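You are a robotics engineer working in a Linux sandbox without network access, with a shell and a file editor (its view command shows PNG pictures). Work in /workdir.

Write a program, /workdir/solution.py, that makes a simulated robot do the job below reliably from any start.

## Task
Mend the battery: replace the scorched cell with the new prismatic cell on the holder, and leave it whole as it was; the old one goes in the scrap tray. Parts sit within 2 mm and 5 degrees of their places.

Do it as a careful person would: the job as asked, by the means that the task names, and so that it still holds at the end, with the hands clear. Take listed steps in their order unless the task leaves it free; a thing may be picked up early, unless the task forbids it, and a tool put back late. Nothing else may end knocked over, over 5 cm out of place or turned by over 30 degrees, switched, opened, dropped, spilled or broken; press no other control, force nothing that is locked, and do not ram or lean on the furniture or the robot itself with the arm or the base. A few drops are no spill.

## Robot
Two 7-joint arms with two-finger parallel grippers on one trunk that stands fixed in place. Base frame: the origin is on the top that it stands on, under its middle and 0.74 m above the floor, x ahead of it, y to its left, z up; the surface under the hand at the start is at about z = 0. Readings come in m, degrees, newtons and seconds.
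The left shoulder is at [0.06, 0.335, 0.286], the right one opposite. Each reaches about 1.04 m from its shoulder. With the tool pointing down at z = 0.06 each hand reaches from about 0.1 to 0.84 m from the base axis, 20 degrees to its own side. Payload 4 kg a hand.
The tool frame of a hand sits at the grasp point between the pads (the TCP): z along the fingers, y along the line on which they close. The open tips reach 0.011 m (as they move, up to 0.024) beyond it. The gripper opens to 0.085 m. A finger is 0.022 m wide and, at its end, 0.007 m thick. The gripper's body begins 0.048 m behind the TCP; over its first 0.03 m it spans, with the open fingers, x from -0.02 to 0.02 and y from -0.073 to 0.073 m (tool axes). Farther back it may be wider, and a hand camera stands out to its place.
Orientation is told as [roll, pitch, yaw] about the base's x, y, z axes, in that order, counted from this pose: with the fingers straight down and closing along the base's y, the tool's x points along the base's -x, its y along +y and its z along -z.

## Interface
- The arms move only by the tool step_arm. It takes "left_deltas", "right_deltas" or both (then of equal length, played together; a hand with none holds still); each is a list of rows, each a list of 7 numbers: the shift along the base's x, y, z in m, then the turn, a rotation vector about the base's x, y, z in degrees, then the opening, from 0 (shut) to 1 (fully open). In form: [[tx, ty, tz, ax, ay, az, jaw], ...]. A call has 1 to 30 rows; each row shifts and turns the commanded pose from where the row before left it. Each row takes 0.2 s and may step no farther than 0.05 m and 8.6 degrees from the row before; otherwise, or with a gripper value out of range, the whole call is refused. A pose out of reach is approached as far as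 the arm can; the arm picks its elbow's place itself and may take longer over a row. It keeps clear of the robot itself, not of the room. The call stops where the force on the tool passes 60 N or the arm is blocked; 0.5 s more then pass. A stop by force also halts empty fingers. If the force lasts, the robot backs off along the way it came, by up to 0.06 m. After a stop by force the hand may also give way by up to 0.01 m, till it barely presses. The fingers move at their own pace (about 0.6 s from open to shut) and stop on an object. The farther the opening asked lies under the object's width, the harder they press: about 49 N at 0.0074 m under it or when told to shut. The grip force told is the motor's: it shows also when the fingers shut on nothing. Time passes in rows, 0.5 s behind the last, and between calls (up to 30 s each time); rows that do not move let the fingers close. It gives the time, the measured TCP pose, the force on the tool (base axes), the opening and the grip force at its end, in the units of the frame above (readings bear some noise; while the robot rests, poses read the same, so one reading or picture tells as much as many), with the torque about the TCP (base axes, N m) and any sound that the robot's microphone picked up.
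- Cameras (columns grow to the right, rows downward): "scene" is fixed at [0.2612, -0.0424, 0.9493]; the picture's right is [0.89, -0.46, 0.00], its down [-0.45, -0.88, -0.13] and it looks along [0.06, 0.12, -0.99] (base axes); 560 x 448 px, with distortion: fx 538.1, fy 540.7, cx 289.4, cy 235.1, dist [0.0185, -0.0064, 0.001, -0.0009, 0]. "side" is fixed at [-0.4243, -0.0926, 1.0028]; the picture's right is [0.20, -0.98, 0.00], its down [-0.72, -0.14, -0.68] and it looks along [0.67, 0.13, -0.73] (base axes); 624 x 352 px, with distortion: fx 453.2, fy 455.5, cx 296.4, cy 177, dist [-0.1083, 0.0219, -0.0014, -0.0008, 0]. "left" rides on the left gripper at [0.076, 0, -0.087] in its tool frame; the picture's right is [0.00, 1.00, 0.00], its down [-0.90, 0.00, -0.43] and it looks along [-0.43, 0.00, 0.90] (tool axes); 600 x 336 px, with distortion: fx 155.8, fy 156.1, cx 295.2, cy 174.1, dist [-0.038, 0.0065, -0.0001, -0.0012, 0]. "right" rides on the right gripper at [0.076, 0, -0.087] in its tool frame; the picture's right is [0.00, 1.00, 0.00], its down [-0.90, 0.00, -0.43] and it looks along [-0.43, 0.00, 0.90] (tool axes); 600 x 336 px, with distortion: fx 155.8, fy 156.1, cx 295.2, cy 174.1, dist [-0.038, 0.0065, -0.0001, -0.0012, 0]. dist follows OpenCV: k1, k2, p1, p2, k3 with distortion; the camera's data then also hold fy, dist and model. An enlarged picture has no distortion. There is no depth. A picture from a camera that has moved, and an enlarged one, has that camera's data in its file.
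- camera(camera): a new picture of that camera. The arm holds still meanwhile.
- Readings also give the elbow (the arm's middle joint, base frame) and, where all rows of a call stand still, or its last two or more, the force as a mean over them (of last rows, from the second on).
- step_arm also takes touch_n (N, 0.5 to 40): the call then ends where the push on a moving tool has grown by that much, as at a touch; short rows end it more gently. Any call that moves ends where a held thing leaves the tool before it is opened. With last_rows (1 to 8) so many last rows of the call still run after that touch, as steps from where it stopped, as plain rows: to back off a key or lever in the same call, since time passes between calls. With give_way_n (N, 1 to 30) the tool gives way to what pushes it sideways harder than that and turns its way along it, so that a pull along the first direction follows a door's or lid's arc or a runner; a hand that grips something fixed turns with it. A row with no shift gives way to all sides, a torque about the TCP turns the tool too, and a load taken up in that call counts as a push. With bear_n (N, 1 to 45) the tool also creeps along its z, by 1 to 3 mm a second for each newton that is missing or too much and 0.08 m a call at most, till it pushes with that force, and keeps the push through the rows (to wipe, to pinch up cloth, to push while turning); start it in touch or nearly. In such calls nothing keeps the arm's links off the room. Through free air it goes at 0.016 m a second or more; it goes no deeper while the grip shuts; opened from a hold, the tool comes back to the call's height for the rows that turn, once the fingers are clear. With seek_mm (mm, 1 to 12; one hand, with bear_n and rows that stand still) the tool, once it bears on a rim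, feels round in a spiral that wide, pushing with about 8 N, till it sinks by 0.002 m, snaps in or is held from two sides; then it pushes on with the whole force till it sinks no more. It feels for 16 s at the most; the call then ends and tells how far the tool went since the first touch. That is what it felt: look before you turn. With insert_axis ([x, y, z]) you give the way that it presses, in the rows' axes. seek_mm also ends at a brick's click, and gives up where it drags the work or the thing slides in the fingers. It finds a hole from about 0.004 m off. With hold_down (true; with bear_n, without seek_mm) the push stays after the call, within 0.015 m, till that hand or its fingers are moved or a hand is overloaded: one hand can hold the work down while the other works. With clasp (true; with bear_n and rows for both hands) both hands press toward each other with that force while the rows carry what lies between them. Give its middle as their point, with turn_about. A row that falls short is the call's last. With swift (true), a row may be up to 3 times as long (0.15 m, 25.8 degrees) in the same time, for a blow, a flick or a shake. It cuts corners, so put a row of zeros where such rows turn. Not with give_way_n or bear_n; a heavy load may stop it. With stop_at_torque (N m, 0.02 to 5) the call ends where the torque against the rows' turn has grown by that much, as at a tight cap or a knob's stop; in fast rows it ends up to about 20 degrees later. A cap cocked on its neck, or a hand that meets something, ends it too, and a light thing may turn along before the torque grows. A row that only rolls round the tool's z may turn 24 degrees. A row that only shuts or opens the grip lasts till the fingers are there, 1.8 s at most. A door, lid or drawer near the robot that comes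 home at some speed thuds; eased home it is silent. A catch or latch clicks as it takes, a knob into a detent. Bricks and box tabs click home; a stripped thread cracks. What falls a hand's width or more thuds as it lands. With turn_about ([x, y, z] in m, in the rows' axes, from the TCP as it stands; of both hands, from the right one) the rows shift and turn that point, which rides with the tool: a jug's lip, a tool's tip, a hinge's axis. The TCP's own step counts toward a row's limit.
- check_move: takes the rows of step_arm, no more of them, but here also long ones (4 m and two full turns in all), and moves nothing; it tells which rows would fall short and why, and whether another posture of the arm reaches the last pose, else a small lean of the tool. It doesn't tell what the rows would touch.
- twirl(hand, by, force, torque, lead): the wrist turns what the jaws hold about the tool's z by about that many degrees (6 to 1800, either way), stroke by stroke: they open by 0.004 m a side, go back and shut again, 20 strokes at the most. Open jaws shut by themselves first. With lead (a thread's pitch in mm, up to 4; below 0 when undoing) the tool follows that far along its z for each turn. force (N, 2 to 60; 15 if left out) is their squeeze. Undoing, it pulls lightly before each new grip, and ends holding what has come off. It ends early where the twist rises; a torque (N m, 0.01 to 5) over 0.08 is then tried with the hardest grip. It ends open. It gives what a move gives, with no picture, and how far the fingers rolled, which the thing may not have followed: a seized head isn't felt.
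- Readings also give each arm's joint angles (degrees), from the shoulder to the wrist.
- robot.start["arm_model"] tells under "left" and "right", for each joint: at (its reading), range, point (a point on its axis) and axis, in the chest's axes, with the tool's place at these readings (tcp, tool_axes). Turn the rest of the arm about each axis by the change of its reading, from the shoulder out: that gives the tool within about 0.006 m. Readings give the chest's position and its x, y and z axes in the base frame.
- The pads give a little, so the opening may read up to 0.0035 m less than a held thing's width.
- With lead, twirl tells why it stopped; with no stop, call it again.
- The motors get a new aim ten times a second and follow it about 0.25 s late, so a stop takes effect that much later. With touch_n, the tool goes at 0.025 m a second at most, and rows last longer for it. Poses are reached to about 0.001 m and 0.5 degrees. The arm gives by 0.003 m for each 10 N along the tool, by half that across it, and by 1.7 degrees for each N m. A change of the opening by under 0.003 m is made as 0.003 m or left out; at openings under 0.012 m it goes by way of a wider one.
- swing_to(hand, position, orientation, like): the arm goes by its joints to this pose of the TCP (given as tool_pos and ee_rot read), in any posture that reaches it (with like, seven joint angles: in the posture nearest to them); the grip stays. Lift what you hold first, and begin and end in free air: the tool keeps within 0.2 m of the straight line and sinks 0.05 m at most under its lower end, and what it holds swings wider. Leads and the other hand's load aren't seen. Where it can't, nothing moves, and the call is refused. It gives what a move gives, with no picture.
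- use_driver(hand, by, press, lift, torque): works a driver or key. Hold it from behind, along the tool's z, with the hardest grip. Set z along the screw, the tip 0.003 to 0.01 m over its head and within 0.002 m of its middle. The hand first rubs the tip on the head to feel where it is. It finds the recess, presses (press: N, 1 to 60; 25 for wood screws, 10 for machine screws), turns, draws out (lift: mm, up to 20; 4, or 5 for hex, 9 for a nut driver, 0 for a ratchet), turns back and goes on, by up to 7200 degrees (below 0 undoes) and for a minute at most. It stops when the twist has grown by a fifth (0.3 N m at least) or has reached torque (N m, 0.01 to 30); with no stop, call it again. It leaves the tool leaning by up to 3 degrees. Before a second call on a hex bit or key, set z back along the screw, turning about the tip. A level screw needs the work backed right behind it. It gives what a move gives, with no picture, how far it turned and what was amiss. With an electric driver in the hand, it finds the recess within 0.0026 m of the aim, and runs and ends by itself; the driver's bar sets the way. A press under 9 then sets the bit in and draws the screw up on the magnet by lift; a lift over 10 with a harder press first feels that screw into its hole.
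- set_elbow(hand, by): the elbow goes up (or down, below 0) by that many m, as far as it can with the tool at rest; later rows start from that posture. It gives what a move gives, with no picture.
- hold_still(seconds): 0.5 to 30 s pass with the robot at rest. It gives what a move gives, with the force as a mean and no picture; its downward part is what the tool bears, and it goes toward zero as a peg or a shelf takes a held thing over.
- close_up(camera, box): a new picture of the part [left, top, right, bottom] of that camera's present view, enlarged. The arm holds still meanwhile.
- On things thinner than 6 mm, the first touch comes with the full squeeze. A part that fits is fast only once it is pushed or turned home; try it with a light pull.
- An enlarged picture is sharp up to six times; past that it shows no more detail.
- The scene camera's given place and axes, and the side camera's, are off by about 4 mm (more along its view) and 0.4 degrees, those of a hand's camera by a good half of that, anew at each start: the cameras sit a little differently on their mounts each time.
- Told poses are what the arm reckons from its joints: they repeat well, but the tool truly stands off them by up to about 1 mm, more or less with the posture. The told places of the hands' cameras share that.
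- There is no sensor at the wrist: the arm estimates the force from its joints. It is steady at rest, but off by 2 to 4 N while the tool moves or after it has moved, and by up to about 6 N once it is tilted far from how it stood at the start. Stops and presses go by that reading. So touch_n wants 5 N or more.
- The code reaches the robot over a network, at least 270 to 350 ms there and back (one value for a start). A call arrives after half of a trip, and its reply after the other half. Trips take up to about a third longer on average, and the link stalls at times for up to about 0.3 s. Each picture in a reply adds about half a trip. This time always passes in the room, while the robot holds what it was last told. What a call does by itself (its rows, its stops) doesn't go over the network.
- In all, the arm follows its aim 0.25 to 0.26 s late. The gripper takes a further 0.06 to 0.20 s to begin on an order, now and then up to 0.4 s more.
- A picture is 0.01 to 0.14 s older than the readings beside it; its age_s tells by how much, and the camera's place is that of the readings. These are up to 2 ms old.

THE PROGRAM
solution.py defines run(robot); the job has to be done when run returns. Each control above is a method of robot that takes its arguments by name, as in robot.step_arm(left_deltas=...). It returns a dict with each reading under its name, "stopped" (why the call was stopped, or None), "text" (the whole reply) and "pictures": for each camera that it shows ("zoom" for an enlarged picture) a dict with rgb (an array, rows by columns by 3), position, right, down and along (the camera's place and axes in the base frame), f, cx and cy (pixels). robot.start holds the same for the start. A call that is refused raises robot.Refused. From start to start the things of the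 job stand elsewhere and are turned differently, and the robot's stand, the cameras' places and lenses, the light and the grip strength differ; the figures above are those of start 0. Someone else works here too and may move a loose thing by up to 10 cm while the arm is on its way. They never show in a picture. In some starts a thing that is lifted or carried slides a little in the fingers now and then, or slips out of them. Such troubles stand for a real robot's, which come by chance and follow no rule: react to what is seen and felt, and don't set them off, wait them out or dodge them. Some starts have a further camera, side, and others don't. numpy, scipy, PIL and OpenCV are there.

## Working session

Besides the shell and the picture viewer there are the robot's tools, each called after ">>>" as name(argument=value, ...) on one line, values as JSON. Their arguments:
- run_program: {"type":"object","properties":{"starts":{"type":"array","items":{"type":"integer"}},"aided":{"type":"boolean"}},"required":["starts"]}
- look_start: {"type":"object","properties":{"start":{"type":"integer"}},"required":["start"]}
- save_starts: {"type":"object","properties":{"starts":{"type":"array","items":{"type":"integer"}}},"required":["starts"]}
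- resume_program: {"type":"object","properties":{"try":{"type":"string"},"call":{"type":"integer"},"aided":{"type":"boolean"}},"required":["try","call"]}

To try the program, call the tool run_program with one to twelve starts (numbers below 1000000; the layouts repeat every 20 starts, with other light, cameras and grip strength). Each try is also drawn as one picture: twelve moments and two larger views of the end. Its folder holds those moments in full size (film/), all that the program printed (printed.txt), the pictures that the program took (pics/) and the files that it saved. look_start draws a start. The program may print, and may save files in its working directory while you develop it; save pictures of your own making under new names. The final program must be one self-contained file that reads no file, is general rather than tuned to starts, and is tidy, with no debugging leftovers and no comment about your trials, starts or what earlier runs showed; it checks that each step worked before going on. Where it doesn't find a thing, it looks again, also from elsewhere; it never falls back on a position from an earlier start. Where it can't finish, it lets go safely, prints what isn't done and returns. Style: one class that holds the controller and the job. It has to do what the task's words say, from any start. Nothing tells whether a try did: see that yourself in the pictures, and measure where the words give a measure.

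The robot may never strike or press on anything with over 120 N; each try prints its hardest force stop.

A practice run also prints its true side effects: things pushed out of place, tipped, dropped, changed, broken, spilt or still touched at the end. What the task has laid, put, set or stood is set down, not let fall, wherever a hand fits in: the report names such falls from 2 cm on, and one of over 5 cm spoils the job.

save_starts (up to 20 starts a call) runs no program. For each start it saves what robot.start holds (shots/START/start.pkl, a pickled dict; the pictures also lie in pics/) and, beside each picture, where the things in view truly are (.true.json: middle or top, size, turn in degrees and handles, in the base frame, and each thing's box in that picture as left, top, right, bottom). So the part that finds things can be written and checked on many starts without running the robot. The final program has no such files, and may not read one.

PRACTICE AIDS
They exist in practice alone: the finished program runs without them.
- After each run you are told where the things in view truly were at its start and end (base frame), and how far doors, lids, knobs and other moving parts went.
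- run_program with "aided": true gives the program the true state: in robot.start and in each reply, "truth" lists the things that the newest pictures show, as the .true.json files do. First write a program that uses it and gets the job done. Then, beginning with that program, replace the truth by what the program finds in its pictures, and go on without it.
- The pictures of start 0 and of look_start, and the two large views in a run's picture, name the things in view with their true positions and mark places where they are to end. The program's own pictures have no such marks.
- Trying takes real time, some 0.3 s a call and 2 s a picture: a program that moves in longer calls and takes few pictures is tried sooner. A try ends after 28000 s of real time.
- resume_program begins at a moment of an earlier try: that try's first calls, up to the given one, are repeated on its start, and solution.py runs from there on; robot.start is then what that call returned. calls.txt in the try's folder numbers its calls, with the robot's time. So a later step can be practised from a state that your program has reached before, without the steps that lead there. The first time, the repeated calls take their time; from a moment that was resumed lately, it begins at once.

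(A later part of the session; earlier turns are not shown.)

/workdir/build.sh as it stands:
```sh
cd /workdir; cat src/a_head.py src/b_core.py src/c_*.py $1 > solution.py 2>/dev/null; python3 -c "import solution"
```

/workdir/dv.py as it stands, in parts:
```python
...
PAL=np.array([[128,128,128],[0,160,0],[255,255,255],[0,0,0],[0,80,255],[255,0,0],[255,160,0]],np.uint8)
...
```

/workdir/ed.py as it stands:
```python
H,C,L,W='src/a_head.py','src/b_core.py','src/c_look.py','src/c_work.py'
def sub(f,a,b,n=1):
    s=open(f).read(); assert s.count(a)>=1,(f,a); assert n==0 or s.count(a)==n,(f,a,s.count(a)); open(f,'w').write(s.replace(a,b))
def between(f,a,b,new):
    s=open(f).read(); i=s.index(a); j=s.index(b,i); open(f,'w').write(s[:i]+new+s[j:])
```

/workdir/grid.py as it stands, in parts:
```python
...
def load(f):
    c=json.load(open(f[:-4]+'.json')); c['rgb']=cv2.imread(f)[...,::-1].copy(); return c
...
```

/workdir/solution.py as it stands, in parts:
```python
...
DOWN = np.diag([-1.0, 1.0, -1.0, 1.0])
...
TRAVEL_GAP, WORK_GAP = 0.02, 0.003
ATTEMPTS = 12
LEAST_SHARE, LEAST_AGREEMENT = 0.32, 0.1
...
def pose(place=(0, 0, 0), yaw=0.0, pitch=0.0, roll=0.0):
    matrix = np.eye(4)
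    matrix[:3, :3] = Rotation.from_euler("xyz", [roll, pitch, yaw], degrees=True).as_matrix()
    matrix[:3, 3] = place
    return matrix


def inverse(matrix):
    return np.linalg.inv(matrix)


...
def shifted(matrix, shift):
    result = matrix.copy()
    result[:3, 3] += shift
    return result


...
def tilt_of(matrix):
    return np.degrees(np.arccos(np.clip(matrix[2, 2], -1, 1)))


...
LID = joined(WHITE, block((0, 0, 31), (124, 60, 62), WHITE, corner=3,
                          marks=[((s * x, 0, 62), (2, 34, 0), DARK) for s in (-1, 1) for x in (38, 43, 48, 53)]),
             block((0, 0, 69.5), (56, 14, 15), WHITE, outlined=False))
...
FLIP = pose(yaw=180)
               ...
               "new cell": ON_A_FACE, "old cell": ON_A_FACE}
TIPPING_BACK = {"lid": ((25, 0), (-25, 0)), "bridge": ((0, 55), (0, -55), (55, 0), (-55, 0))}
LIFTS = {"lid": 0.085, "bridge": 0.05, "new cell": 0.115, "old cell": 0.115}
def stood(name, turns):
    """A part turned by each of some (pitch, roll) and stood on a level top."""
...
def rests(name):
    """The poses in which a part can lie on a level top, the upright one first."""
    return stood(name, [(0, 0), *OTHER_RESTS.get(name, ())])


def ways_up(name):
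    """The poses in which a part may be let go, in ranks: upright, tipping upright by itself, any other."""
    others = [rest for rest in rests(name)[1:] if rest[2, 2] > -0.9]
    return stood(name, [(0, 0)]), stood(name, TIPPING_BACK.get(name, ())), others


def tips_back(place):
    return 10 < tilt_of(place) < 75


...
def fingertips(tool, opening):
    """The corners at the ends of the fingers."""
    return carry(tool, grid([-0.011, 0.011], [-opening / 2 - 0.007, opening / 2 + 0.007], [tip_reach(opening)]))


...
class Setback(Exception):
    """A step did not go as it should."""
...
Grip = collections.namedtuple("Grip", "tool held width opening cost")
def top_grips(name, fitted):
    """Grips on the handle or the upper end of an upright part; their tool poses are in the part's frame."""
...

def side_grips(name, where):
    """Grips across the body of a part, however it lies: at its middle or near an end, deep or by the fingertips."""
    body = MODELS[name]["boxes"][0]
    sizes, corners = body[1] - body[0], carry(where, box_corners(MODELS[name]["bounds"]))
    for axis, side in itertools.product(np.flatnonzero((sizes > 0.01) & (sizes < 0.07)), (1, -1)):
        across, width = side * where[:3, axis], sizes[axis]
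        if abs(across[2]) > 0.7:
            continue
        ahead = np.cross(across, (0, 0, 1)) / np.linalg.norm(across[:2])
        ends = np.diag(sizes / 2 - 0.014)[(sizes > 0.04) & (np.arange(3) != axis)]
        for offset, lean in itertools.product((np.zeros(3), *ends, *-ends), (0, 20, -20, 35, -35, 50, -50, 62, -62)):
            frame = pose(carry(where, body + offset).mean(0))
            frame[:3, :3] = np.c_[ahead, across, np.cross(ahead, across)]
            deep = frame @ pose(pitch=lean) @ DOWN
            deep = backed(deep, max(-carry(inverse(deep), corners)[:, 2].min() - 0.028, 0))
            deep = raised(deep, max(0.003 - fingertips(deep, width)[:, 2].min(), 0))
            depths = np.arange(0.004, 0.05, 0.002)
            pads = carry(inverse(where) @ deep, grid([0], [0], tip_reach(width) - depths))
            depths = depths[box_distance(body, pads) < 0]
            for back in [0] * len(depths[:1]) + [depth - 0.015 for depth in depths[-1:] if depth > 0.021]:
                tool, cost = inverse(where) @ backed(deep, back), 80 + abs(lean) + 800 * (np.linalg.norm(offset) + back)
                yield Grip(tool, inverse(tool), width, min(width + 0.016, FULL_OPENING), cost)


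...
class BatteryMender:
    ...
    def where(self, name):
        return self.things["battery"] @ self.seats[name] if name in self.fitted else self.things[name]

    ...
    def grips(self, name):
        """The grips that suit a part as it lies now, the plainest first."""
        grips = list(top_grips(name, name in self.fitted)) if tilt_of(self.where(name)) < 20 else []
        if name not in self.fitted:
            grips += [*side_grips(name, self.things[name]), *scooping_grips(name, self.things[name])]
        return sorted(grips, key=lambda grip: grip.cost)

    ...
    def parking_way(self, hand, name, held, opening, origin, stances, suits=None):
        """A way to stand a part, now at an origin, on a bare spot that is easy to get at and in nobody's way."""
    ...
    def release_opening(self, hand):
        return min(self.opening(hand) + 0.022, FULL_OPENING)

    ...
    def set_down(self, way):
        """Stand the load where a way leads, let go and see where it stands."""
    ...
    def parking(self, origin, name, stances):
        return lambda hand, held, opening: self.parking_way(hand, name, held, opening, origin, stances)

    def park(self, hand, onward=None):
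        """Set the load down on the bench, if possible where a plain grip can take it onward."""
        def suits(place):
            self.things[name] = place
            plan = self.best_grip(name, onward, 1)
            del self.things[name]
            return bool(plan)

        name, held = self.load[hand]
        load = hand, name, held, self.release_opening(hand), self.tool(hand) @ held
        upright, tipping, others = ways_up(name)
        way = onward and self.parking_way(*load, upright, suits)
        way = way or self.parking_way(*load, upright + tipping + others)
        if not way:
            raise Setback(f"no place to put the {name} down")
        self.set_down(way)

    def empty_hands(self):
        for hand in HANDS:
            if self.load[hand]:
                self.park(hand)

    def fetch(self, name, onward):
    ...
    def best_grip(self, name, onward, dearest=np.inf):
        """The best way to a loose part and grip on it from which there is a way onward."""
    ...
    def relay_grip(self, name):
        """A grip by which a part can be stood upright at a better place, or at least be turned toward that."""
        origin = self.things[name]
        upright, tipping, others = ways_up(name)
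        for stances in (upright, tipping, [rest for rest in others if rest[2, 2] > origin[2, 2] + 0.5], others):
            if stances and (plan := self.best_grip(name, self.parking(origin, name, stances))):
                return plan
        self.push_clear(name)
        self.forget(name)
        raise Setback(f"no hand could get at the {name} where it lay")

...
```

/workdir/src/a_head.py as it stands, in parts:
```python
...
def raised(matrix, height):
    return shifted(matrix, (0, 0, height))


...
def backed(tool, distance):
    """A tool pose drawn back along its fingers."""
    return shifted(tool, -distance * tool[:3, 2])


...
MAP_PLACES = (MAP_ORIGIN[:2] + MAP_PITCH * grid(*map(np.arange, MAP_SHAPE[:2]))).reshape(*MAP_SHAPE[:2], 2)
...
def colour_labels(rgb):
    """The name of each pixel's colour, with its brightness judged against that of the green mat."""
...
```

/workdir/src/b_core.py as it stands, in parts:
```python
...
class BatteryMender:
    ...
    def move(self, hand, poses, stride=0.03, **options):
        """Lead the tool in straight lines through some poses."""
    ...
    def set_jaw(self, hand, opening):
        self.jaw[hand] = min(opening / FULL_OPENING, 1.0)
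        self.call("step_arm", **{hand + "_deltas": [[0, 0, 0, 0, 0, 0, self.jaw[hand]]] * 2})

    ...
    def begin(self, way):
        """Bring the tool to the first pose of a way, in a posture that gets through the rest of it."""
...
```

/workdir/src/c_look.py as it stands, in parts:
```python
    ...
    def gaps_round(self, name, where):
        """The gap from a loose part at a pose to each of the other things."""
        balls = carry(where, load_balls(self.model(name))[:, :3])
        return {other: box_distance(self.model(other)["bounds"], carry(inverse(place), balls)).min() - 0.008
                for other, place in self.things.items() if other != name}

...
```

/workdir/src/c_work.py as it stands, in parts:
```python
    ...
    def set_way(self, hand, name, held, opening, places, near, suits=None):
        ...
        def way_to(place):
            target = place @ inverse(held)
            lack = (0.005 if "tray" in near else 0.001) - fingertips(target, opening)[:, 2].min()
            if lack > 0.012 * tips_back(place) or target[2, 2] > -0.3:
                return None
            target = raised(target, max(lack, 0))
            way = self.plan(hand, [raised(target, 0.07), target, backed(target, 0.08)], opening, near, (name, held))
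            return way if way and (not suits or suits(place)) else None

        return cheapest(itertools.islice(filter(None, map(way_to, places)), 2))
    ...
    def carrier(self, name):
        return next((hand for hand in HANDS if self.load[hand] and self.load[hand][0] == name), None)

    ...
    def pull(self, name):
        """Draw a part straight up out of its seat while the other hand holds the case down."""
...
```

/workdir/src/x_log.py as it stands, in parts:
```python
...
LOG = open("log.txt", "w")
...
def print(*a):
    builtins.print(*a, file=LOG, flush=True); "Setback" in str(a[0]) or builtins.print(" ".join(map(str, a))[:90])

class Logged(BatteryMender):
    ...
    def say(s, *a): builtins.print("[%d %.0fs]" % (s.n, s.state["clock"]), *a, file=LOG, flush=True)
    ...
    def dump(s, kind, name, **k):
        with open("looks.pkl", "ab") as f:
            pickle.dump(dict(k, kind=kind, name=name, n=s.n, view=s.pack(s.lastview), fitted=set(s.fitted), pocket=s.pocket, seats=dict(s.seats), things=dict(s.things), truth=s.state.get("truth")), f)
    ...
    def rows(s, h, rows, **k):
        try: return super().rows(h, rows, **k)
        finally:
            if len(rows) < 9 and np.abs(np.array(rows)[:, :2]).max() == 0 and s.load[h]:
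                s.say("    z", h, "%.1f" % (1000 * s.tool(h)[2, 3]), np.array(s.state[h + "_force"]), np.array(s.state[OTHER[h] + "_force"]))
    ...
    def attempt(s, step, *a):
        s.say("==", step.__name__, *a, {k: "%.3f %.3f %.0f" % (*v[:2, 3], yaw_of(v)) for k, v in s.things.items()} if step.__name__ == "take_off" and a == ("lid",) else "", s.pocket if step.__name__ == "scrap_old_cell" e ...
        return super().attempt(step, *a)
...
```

View /workdir/runs/029_start46/film.png

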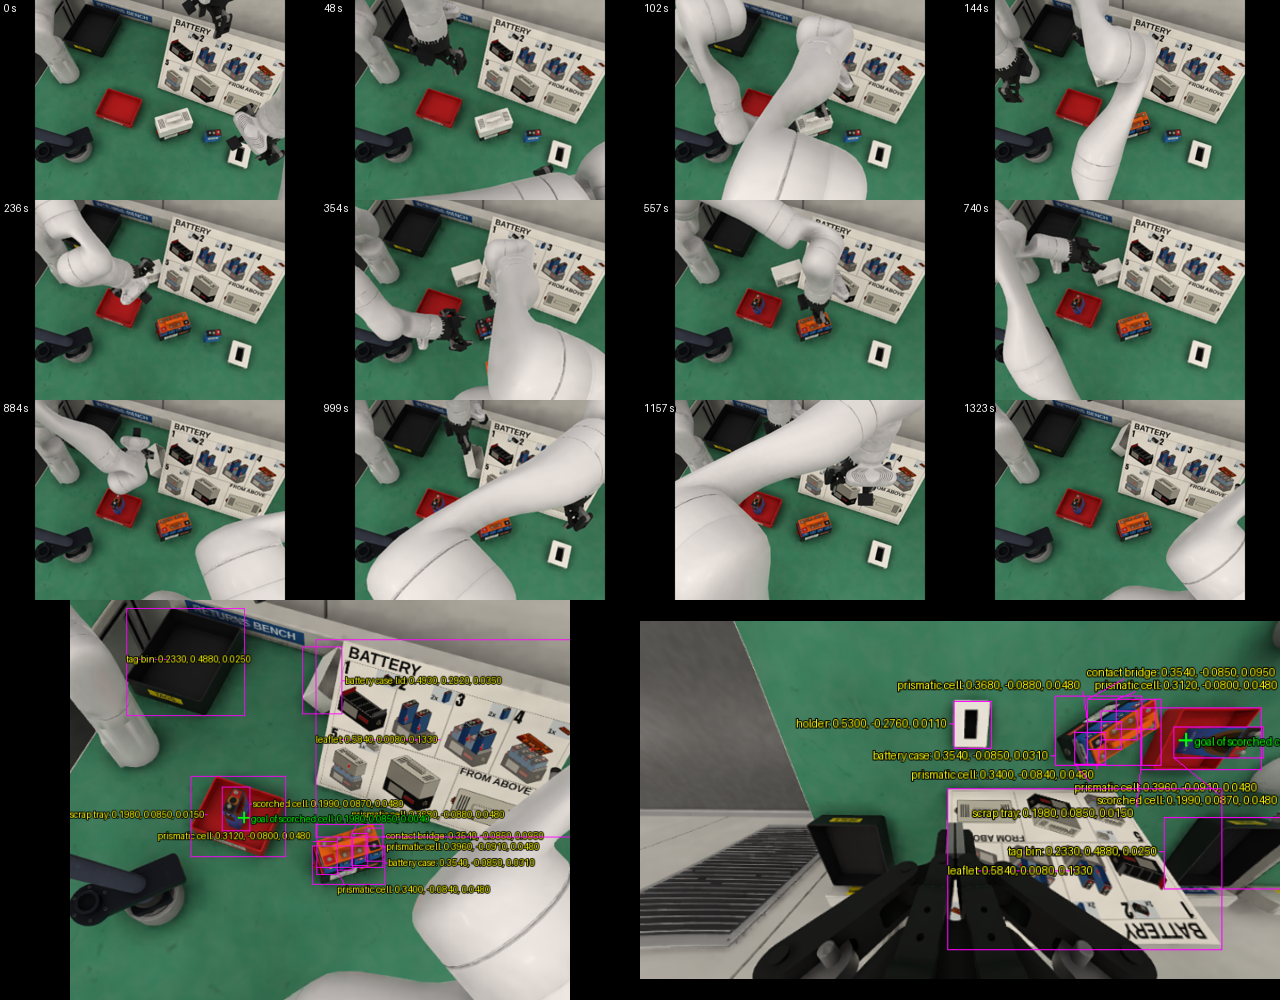

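```bash
cd /workdir && ls runs/029_start46/pics | grep png | tr '\n' ' ' | tail -c 1500; echo; grep -v "^$" runs/029_start46/calls.txt | cut -c1-110 | sed -n '270,300p'
```

```text
png 021_right.png 024_right.png 030_left.png 033_left.png 036_left.png 037_scene.png 038_side.png 054_zoom.png 065_zoom.png 086_scene.png 087_right.png 088_left.png 089_side.png 100_zoom.png 114_zoom.png 135_zoom.png 143_zoom.png 165_scene.png 166_right.png 167_left.png 168_side.png 171_zoom.png 175_zoom.png 178_zoom.png 187_zoom.png 196_zoom.png 216_zoom.png 217_zoom.png 226_zoom.png 227_zoom.png 231_zoom.png 239_zoom.png 242_zoom.png 243_zoom.png 248_zoom.png 263_zoom.png 272_zoom.png 277_zoom.png 280_zoom.png 281_zoom.png 286_zoom.png 305_zoom.png 317_zoom.png 324_zoom.png 331_zoom.png 332_scene.png 333_right.png 334_left.png 335_side.png 342_zoom.png 344_zoom.png 354_zoom.png 361_zoom.png 369_zoom.png 376_zoom.png 384_zoom.png 391_zoom.png 397_zoom.png 405_zoom.png 406_scene.png 407_right.png 408_left.png 409_side.png 417_zoom.png 420_zoom.png 433_zoom.png 439_zoom.png 443_scene.png 444_right.png 445_left.png 446_side.png 456_zoom.png 460_zoom.png 461_scene.png 462_right.png 463_left.png 464_side.png 471_zoom.png 473_zoom.png 476_right.png 478_right.png 484_right.png 486_left.png 488_left.png 490_left.png 491_scene.png 492_side.png 501_scene.png 502_right.png 503_left.png 504_side.png 511_zoom.png 513_zoom.png 514_scene.png 515_right.png 516_left.png 517_side.png 519_zoom.png 521_zoom.png 522_scene.png 523_right.png 524_left.png 525_side.png 527_zoom.png 533_zoom.png 543_scene.png 544_right.png 545_left.png 546_side.png 557_zoom.png 562_zoom.png 564_zoom.png 570_zoom.png 
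270 571.8 s swing_to
271 575.1 s swing_to
272 578.4 s swing_to
273 579.7 s step_arm
274 581.6 s step_arm
275 582.0 s close_up
276 583.8 s step_arm
277 585.8 s step_arm
278 587.1 s step_arm
279 588.4 s step_arm
280 590.5 s step_arm
281 590.9 s close_up
282 592.7 s step_arm
283 595.2 s step_arm
284 605.3 s step_arm
285 607.0 s step_arm
286 609.3 s step_arm
287 611.2 s step_arm
288 611.6 s close_up
289 612.2 s camera
290 612.8 s camera
291 613.3 s camera
292 613.9 s camera
293 622.7 s step_arm
294 625.1 s swing_to
295 626.4 s step_arm
296 630.1 s swing_to
297 633.6 s swing_to
298 634.9 s step_arm
299 635.4 s close_up
300 640.9 s step_arm
```

```bash
cd /workdir && python3 - <<'EOF'
import cv2,numpy as np
N='086_scene 100_zoom 114_zoom 317_zoom 324_zoom 331_zoom 342_zoom 344_zoom 354_zoom 361_zoom 369_zoom 376_zoom 384_zoom 391_zoom 397_zoom 405_zoom 417_zoom 420_zoom 433_zoom 439_zoom 443_scene 456_zoom 460_zoom 471_zoom'.split()
ims=[]
for n in N:
    im=cv2.resize(cv2.imread(f'runs/029_start46/pics/{n}.png'),(400,224)); cv2.putText(im,n,(4,16),0,.55,(0,255,255),2); ims.append(im)
cv2.imwrite('v/a.png',np.vstack([np.hstack(ims[i:i+4]) for i in range(0,24,4)]))
EOF
```

```text
(no output)
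```

View /workdir/v/a.png

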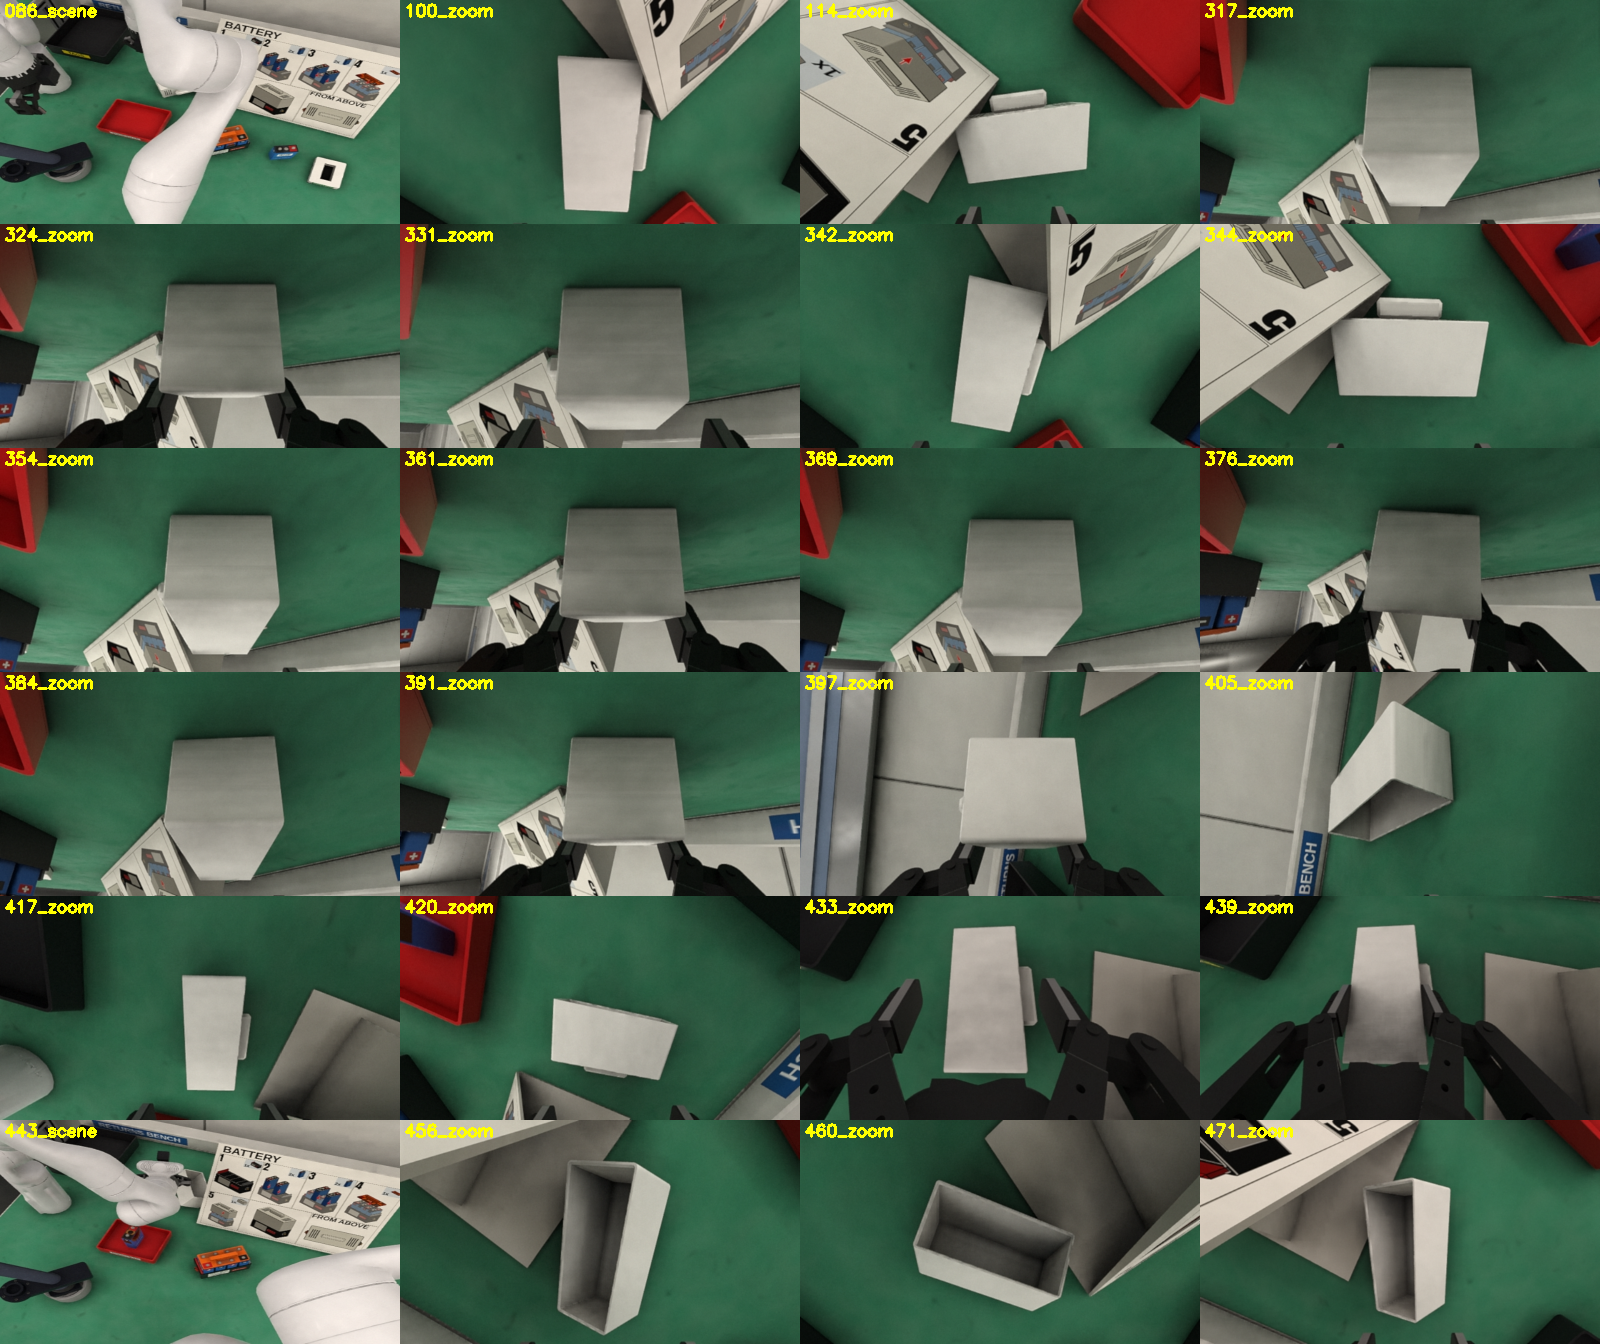

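```bash
cd /workdir && cat src/x_drop.py src/x_res.py && python3 - <<'EOF'
from lk import *
ims=[]
for n in '324 331 361 376 391 439'.split():
    rgb=cv2.imread(f'runs/029_start46/pics/{n}_zoom.png')[...,::-1]; sm=cv2.GaussianBlur(rgb.astype(np.float32),(0,0),.7)
    ims.append(cv2.resize(np.array(PAL,np.uint8)[colour_labels(sm)],(400,224),interpolation=0))
cv2.imwrite('v/a.png',np.vstack([np.hstack(ims[:3]),np.hstack(ims[3:])])[...,::-1])
EOF
```

```text
class Dropper(Logged):
    """practice only: lets go of the load now and then, to test the recovery"""
    rate, left = 1 / 22, 3
    def due(s, h, seconds):
        if not hasattr(s, "dice"): s.dice = np.random.default_rng(int(1e4 * sum(s.robot.start["right_tool_pos"]) + s.robot.start["pictures"]["scene"]["rgb"].sum()) % 2**31)
        return s.load[h] and s.load[h][0] not in s.fitted and s.left > 0 and s.setbacks < 4 and s.dice.random() < seconds * s.rate
    def drop(s, h):
        s.left -= 1; name = s.load[h][0]
        s.say("DROP", name, "from", (s.tool(h) @ s.load[h][1])[:3, 3] * 1000)
        s.set_jaw(h, 0); s.check_load(h)
    def rows(s, h, rows, **k):
        if not k and len(rows) > 3 and np.abs(np.array(rows)[:, :3]).max() > 0.004 and s.due(h, 0.2 * len(rows)):
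            n = s.dice.integers(1, min(len(rows), 26)); wide = min(s.opening(h) / FULL_OPENING + 0.3, 1)
            R = [[*map(float, r), 0.0] for r in rows[:n]] + [[*map(float, r), wide] for r in rows[n:n + 2]] + [[0] * 6 + [wide]] * 2
            s.call("step_arm", **{h + "_deltas": R}); s.drop(h); return None
        return super().rows(h, rows, **k)
    def call(s, control, **k):
        r = super().call(control, **k)
        if control == "swing_to" and not r and s.due(k["hand"], 1.5):
            s.set_jaw(k["hand"], s.opening(k["hand"]) + 0.025); s.drop(k["hand"])
        return r
Logged_ = Logged
def run(robot):
    m = Dropper(robot)
    pickle.dump(dict(robot.start), open("start.pkl", "wb"))
    try: m.mend()
    except Exception: builtins.print(traceback.format_exc()); builtins.print(traceback.format_exc(), file=LOG, flush=True)

class Proxy:
    def __init__(s, robot, start): s.robot, s.start = robot, start
    def __getattr__(s, k): return getattr(s.robot, k)
def loads(f):
    L = []; f = open(f, "rb")
    while True:
        try: L.append(pickle.load(f))
        except EOFError: return L
def run(robot):
    name, n, first = open("/workdir/res.txt").read().split()
    d = "/workdir/runs/" + name + "/"
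    start = pickle.load(open(d + "start.pkl", "rb")); pickle.dump(start, open("start.pkl", "wb"))
    m = Logged(Proxy(robot, start))
    st = [s for s in loads(d + "states.pkl") if s["n"] == int(n)][0]
    m.state.update(st.pop("state")); m.state.update(robot.start); vars(m).update(st); vars(m).update(pickle.load(open(d + "big.pkl", "rb")))
    steps = [(m.take_off, "lid"), (m.take_off, "bridge"), (m.find_scorched_cell,), (m.scrap_old_cell,), (m.fit, "new cell"), (m.fit, "bridge"), (m.fit, "lid"), (m.clear_hands,)]
    try:
        a, b = map(int, first.split(":"))
        for step in steps[a:b]:
            if not m.attempt(*step): print("Not done", step); break
    except Exception: builtins.print(traceback.format_exc()); builtins.print(traceback.format_exc(), file=LOG, flush=True)
```

View /workdir/v/a.png

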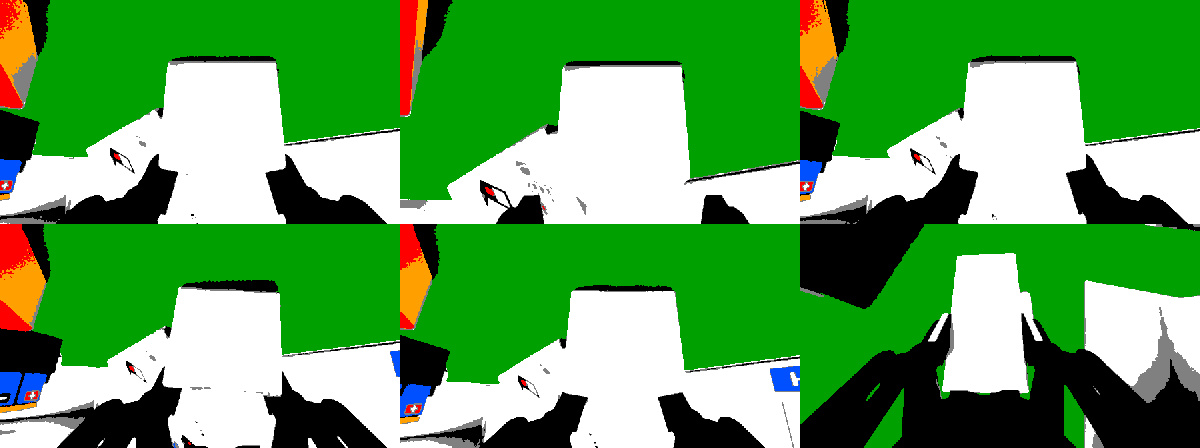

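```bash
cd /workdir && cat > e.py <<'EOF'
from ed import *
sub(H,'''TIPPING_BACK = {"lid": ((25, 0), (-25, 0)), "bridge": ((0, 55), (0, -55), (55, 0), (-55, 0))}''',
 '''TIPPING_BACK = {"bridge": ((0, 55), (0, -55), (55, 0), (-55, 0))}''')
sub(H,'ATTEMPTS = 12','ATTEMPTS = 20')
between(H,'def ways_up(name):','def tips_back','''def ways_up(name):
    """The poses in which a part may be let go, in ranks: upright, tipping upright by itself, on a side, aslant."""
    upright, *others = rests(name)
    return ([upright], stood(name, TIPPING_BACK.get(name, ())), [rest for rest in others if rest[2, 2] > -0.1],
            [rest for rest in others if -0.9 < rest[2, 2] < -0.1])


''')
sub(C,'''def side_grips(name, where):''','''def handle_end_grips(name):
    """Slanting grips on the two ends of the lid's handle, by which the lid is turned upright from its side."""
    for lean, flip in itertools.product((45, -45, 35, -35, 55, -55) if name == "lid" else (), (pose(), FLIP)):
        tool = pose(roll=lean) @ flip @ pose(yaw=90) @ DOWN
        corner = min(fingertips(tool, 0.056), key=lambda point: point[2])
        tool = shifted(tool, (0, -corner[1], LID["boxes"][0, 1, 2] + 0.001 - corner[2]))
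        yield Grip(tool, inverse(tool), 0.056, 0.072, 60 + abs(abs(lean) - 45))


def side_grips(name, where):''')
sub(C,'''    """Grips across the body of a part, however it lies: at its middle or near an end, deep or by the fingertips."""
''','''    """Grips across the body of a part, however it lies: at its middle or near an end, deep or by the fingertips.

    A finger on the open side of the lid needs a corner, where it meets the rims of two walls.
    """
''')
sub(C,'''        if abs(across[2]) > 0.7:
            continue
''','''        on_rim = name == "lid" and axis == 2
        if abs(across[2]) > (0.5 if on_rim else 0.7) or (on_rim and abs(where[2, 1]) < 0.7):
            continue
''')
sub(C,'''        for offset, lean in itertools.product((np.zeros(3), *ends, *-ends), (0, 20, -20, 35, -35, 50, -50, 62, -62)):
''','''        offsets = np.array([(0.054, 0, 0), (-0.054, 0, 0)]) if on_rim else (np.zeros(3), *ends, *-ends)
        for offset, lean in itertools.product(offsets, (0, 20, -20, 35, -35, 50, -50, 62, -62)):
''')
sub(W,'''        grips = list(top_grips(name, name in self.fitted)) if tilt_of(self.where(name)) < 20 else []
''','''        upright = tilt_of(self.where(name)) < 20
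        grips = list(top_grips(name, name in self.fitted) if upright else handle_end_grips(name))
''')
between(W,'    def park(self, hand, onward=None):','    def empty_hands','''    def park(self, hand, onward=None):
        """Set the load down on the bench as upright as can be, if possible where a plain grip can take it further."""
        def suits(place):
            self.things[name] = place
            if tilt_of(place) < 20:
                plan = self.best_grip(name, onward, 1)
            else:
                plan = self.best_grip(name, self.parking(place, name, upright), 170)
            del self.things[name]
            return bool(plan)

        name, held = self.load[hand]
        origin = self.tool(hand) @ held
        upright, tipping, on_a_side, aslant = ways_up(name)
        on_a_side.sort(key=lambda rest: -rest[2, :3] @ origin[2, :3])
        choices = [(upright, suits)] * bool(onward) + [(upright + tipping, None), (on_a_side, suits)]
        for stances, test in [*choices, (on_a_side + aslant, None)]:
            if way := self.parking_way(hand, name, held, self.release_opening(hand), origin, stances, test):
                return self.set_down(way)
        raise Setback(f"no place to put the {name} down")

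''')
sub(W,'''        origin = self.things[name]
        upright, tipping, others = ways_up(name)
        for stances in (upright, tipping, [rest for rest in others if rest[2, 2] > origin[2, 2] + 0.5], others):
            if stances and (plan := self.best_grip(name, self.parking(origin, name, stances))):
''','''        for stances in ways_up(name):
            if stances and (plan := self.best_grip(name, self.parking(self.things[name], name, stances))):
''')
EOF
python3 e.py && sh build.sh && awk 'length>120' solution.py; export OMP_NUM_THREADS=1; (timeout 560 python3 dryfall.py lid 3 0 20 > o1.txt 2>&1 & timeout 560 python3 dryfall.py lid 6 20 40 > o2.txt 2>&1; wait; cut -c1-250 o1.txt o2.txt)
```

```text
OK   0 lid 3 0 at 0.31 0.21  13s cpu lid:r0 set(0.16,0.09) lid:r35 set(0.32,0.27) lid:l0 fit | []
OK   1 lid 3 1 at 0.27 0.02  4s cpu lid:l45 set(0.28,0.06) lid:r0 fit | []
OK   2 lid 3 2 at 0.27 0.15  11s cpu lid:r0 set(0.31,0.24) lid:l45 set(0.40,0.28) lid:l0 fit | []
OK   3 lid 3 3 at 0.15 -0.10  9s cpu lid:l0 set(0.37,-0.13) lid:l35 set(0.38,-0.23) lid:l0 fit | []
OK   4 lid 3 4 at 0.26 0.07  10s cpu lid:l0 set(0.38,0.22) lid:r45 set(0.27,0.20) lid:r0 fit | []
OK   5 lid 3 5 at 0.26 -0.13  9s cpu lid:r0 set(0.27,-0.01) lid:l35 set(0.39,-0.19) lid:l0 fit | []
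OK   6 lid 3 6 at 0.32 -0.18  10s cpu lid:r0 set(0.39,-0.23) lid:l45 set(0.32,0.20) lid:r0 fit | []
OK   7 lid 3 7 at 0.26 -0.16  11s cpu lid:l0 set(0.19,0.03) lid:r45 set(0.35,-0.28) lid:r0 fit | []
OK   8 lid 3 8 at 0.28 -0.54  37s cpu lid:r0 set(0.49,0.11) set(0.53,0.06) lid:l45 set(0.46,0.12) lid:l0 fit | ['Setback: the right arm finds no free way']
OK   9 lid 3 9 at 0.26 -0.29  12s cpu lid:l0 set(0.45,0.13) lid:r45 set(0.46,0.17) lid:l0 fit | []
OK   10 lid 3 10 at 0.20 -0.21  12s cpu lid:l0 set(0.42,-0.25) lid:l45 set(0.47,-0.25) lid:r0 fit | []
OK   11 lid 3 11 at 0.20 -0.05  4s cpu lid:r45 set(0.31,0.22) lid:r0 fit | []
OK   12 lid 3 12 at 0.25 -0.22  8s cpu lid:l0 set(0.35,-0.25) lid:r45 set(0.40,-0.31) lid:r0 fit | []
OK   13 lid 3 13 at 0.55 0.09  8s cpu lid:l0 set(0.54,0.21) lid:l35 set(0.53,0.12) lid:l0 fit | []
OK   14 lid 3 14 at 0.35 -0.05  5s cpu lid:r35 set(0.31,-0.10) lid:r0 fit | []
OK   15 lid 3 15 at 0.12 -0.13  11s cpu lid:l0 set(0.46,0.17) lid:r45 set(0.40,0.25) lid:l0 fit | []
OK   16 lid 3 16 at 0.45 0.35  10s cpu lid:l0 set(0.51,0.28) lid:r35 set(0.48,0.29) lid:l0 fit | []
OK   17 lid 3 17 at 0.37 -0.45  4s cpu lid:r45 set(0.35,-0.26) lid:l0 fit | []
OK   18 lid 3 18 at 0.20 -0.10  3s cpu lid:r45 set(0.30,-0.05) lid:l0 fit | []
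OK   19 lid 3 19 at 0.46 0.23  4s cpu lid:l35 set(0.51,0.18) lid:l0 fit | []
OK   0 lid 6 20 at 0.31 0.17  31s cpu lid:l59 set(0.25,0.09) lid:r20 set(0.34,0.29) lid:l0 fit | []
OK   1 lid 6 21 at 0.35 -0.28  26s cpu lid:r41 set(0.31,-0.10) lid:r62 fit | []
OK   2 lid 6 22 at 0.26 0.22  15s cpu lid:l41 set(0.22,0.14) lid:r62 fit | []
OK   3 lid 6 23 at 0.35 -0.08  10s cpu lid:r59 set(0.37,-0.13) lid:r62 fit | []
OK   4 lid 6 24 at 0.30 0.15  17s cpu lid:l48 set(0.36,0.27) lid:l62 fit | []
OK   5 lid 6 25 at 0.25 -0.11  27s cpu lid:r41 set(0.36,-0.16) lid:r20 set(0.33,-0.20) lid:l0 fit | []
OK   6 lid 6 26 at 0.41 -0.20  13s cpu lid:l41 set(0.31,-0.26) lid:r62 fit | []
OK   7 lid 6 27 at 0.23 0.03  24s cpu lid:l41 set(0.37,-0.26) lid:r20 set(0.63,-0.10) lid:r0 fit | []
OK   8 lid 6 28 at 0.26 -0.05  44s cpu lid:l41 set(0.49,0.05) lid:l20 set(0.53,0.07) lid:r15 fit | []
OK   9 lid 6 29 at 0.37 0.39  25s cpu lid:r41 set(0.49,0.09) lid:l20 set(0.50,0.13) lid:l0 fit | []
OK   10 lid 6 30 at 0.52 -0.10  33s cpu lid:r41 set(0.53,-0.21) lid:r20 set(0.50,-0.26) lid:r0 fit | []
OK   11 lid 6 31 at 0.34 -0.01  40s cpu lid:l41 set(0.32,-0.29) lid:r20 set(0.30,0.26) lid:l0 fit | []
OK   12 lid 6 32 at 0.19 -0.11  16s cpu lid:r48 set(0.34,-0.26) lid:r62 fit | []
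FAIL 13 lid 6 33 at 0.27 -0.37  17s cpu pushed(0.30,-0.43) pushed(0.30,-0.43) pushed(0.30,-0.43) | ['Setback: no hand could get at the lid where it lay']
OK   14 lid 6 34 at 0.24 -0.10  36s cpu lid:r48 set(0.28,-0.09) lid:l20 set(0.38,-0.05) lid:r0 fit | []
OK   15 lid 6 35 at 0.14 -0.16  29s cpu lid:r41 set(0.31,0.37) lid:l20 set(0.25,-0.56) lid:r0 fit | []
OK   16 lid 6 36 at 0.22 -0.10  38s cpu lid:r41 set(0.49,0.21) lid:l20 set(0.29,-0.09) lid:r0 fit | []
OK   17 lid 6 37 at 0.37 -0.21  31s cpu lid:l41 set(0.46,-0.39) lid:r20 set(0.38,0.31) lid:l0 fit | []
OK   18 lid 6 38 at 0.37 -0.42  43s cpu lid:r48 set(0.27,0.27) lid:l20 set(0.37,-0.47) lid:r0 fit | []
OK   19 lid 6 39 at 0.31 0.36  33s cpu lid:l48 set(0.32,-0.15) lid:l20 set(0.40,0.26) lid:l0 fit | []
```

```bash
cd /workdir && cat > e.py <<'EOF'
from ed import *
sub(C,'''        for offset, lean in itertools.product(offsets, (0, 20, -20, 35, -35, 50, -50, 62, -62)):
''','''        for offset, lean in itertools.product(offsets, (0, 20, -20, 35, -35, 50, -50) + (62, -62) * (name != "lid")):
''')
sub(W,'''            return way if way and (not suits or suits(place)) else None
''','''            if not way or (suits and not suits(place)):
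                return None
            return way._replace(cost=way.cost + 2 * max(tilt_of(target @ DOWN) - 40, 0))
''')
EOF
python3 e.py; cat > src/x_lid.py <<'EOF'

class PartTest(Logged):
    """practice only: drops the lid in odd ways and fits it again"""
    def toss(s, name, kind):
        if name in s.fitted: s.pull(name)
        if not s.carrier(name): return
        hand = s.carrier(name); held = s.load[hand][1]; d = s.dice
        for _ in range(400):
            p = MAP_PLACES[s.elbow_room > 0.09]; p = p[d.integers(len(p))]
            if np.linalg.norm(p - s.things["battery"][:2, 3]) > 0.3: continue
            turn = {"side": (0, 62), "end": (68, 0), "high": (d.uniform(-30, 30), 62)}[kind]; sign = d.choice((-1, 1))
            place = pose((*p, 0.16 if kind == "high" else 0.03), d.uniform(0, 360)) @ stood(name, [(sign * turn[0], sign * turn[1])])[0]
            way = s.plan(hand, [raised(place @ inverse(held), 0.06), place @ inverse(held)], 0.05, (), (name, held))
            if way and min(s.gaps_round(name, raised(place, -0.03)).values()) > 0.015: break
        else: return
        s.begin(way); s.move(hand, way.poses[1:]); s.say("DROP", name, kind, place[:3, 3] * 1000)
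        s.load[hand] = None; s.last_seen[name] = place; s.fallen.add(name)
        s.set_jaw(hand, 0.06); s.rows(hand, [np.zeros(6)] * 3); s.move(hand, [backed(s.tool(hand), 0.05)])
    def mend(s):
        s.dice = np.random.default_rng(int(s.robot.start["pictures"]["scene"]["rgb"].sum()) % 2**31)
        s.attempt(s.survey)
        for kind in ("side", "high", "end"):
            s.attempt(s.toss, "lid", kind)
            if not s.attempt(s.fit, "lid"): return print("Not done", kind)
            print("mended", kind)
        s.attempt(s.clear_hands)
def run(robot):
    m = PartTest(robot)
    pickle.dump(dict(robot.start), open("start.pkl", "wb"))
    try: m.mend()
    except Exception: builtins.print(traceback.format_exc()); builtins.print(traceback.format_exc(), file=LOG, flush=True)
EOF
sed -i 's/"Setback" in str(a\[0\]) or/str(a[0]).startswith("Setback") or/' src/x_log.py
sh build.sh "src/x_log.py src/x_lid.py"; awk 'length>120' src/[abc]_*.py
```

```text
(no output)
```

>>> run_program(starts=[46,0,13], aided=true)

```text
start 46: the program ran to its end; ended at 930 s after 427 calls; force stops 0; side effects: none; picture: runs/030_start46/film.png
truly, at the start (base frame, m): battery case middle [0.352, -0.082, 0.031], turned -7.0 degrees; prismatic cell middle [0.464, -0.177, 0.044], turned 70.0 degrees; battery case lid middle [0.352, -0.082, 0.087], turned -7.0 degrees; scrap tray top [0.198, 0.085, 0.004], turned -45.0 degrees; leaflet middle [0.587, 0.018, 0.133], turned -48.0 degrees; holder middle [0.53, -0.276, 0.011], turned -45.0 degrees
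truly, at the end (base frame, m): battery case middle [0.354, -0.084, 0.031], turned -7.0 degrees; prismatic cell middle [0.464, -0.177, 0.044], turned 70.0 degrees; contact bridge middle [0.354, -0.084, 0.095], turned -7.0 degrees; battery case lid middle [0.354, -0.084, 0.087], turned 173.0 degrees; scrap tray top [0.168, 0.053, 0.004], turned -45.0 degrees; tag bin middle [0.233, 0.488, 0.025], turned -45.0 degrees; copper shunt middle [0.442, -0.703, 0.01], turned -48.0 degrees
mended side
mended high
mended end

start 0: the program ran to its end; ended at 897 s after 451 calls; force stops 0; side effects: none; picture: runs/030_start0/film.png
truly, at the start (base frame, m): battery case middle [0.361, -0.012, 0.031], turned -104.0 degrees; prismatic cell middle [0.247, 0.029, 0.044], turned 110.0 degrees; battery case lid middle [0.361, -0.012, 0.087], turned -104.0 degrees; scrap tray top [0.457, 0.155, 0.004], turned 151.0 degrees; leaflet middle [0.473, -0.18, 0.133], turned -133.0 degrees; scrap tray middle [0.457, 0.155, 0.015], turned 151.0 degrees; holder middle [0.219, -0.106, 0.011], turned -135.0 degrees
truly, at the end (base frame, m): battery case middle [0.365, -0.015, 0.031], turned -103.0 degrees; prismatic cell middle [0.374, 0.026, 0.048], turned -103.0 degrees; prismatic cell middle [0.368, -0.001, 0.048], turned 77.0 degrees; prismatic cell middle [0.247, 0.029, 0.044], turned 110.0 degrees; prismatic cell middle [0.355, -0.055, 0.048], turned 77.0 degrees; contact bridge middle [0.365, -0.015, 0.095], turned -103.0 degrees; battery case lid middle [0.365, -0.015, 0.087], turned 77.0 degrees; scorched cell middle [0.361, -0.028, 0.048], turned -103.0 degrees; scrap tray top [0.457, 0.155, 0.004], turned 151.0 degrees; scrap tray middle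 [0.457, 0.155, 0.015], turned 151.0 degrees; seal bin middle [0.233, -0.559, 0.025], turned -135.0 degrees; leaflet middle [0.474, -0.183, 0.133], turned -132.0 degrees
mended side
mended high
mended end

start 13: the program ran to its end; ended at 1172 s after 537 calls; force stops 0; side effects: none; picture: runs/030_start13/film.png
truly, at the start (base frame, m): battery case middle [0.26, -0.138, 0.031], turned -128.0 degrees; prismatic cell middle [-0.002, -0.136, 0.044], turned 138.0 degrees; battery case lid middle [0.26, -0.138, 0.087], turned -128.0 degrees; scrap tray top [0.337, 0.067, 0.004], turned -124.0 degrees; leaflet middle [0.528, -0.139, 0.133], turned -144.0 degrees; scrap tray middle [0.337, 0.067, 0.015], turned -124.0 degrees; seal bin middle [0.163, -0.559, 0.025], turned -135.0 degrees
truly, at the end (base frame, m): battery case middle [0.259, -0.144, 0.031], turned -128.0 degrees; prismatic cell middle [0.285, -0.111, 0.048], turned -128.0 degrees; prismatic cell middle [0.267, -0.132, 0.048], turned 52.0 degrees; prismatic cell middle [0.562, 0.083, 0.012], turned -15.0 degrees; prismatic cell middle [0.234, -0.177, 0.048], turned 52.0 degrees; contact bridge middle [0.259, -0.144, 0.095], turned -128.0 degrees; battery case lid middle [0.259, -0.144, 0.087], turned -128.0 degrees; scorched cell middle [0.25, -0.154, 0.048], turned -128.0 degrees; scrap tray top [0.337, 0.067, 0.004], turned -124.0 degrees; seal bin middle [0.163, -0.559, 0.025], turned -135.0 degrees; scrap tray middle [0.337, 0.067, 0.015], turned -124.0 degrees; leaflet middle [0.528, -0.139, 0.133], turned -144.0 degrees
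mended side
mended high
mended end
```

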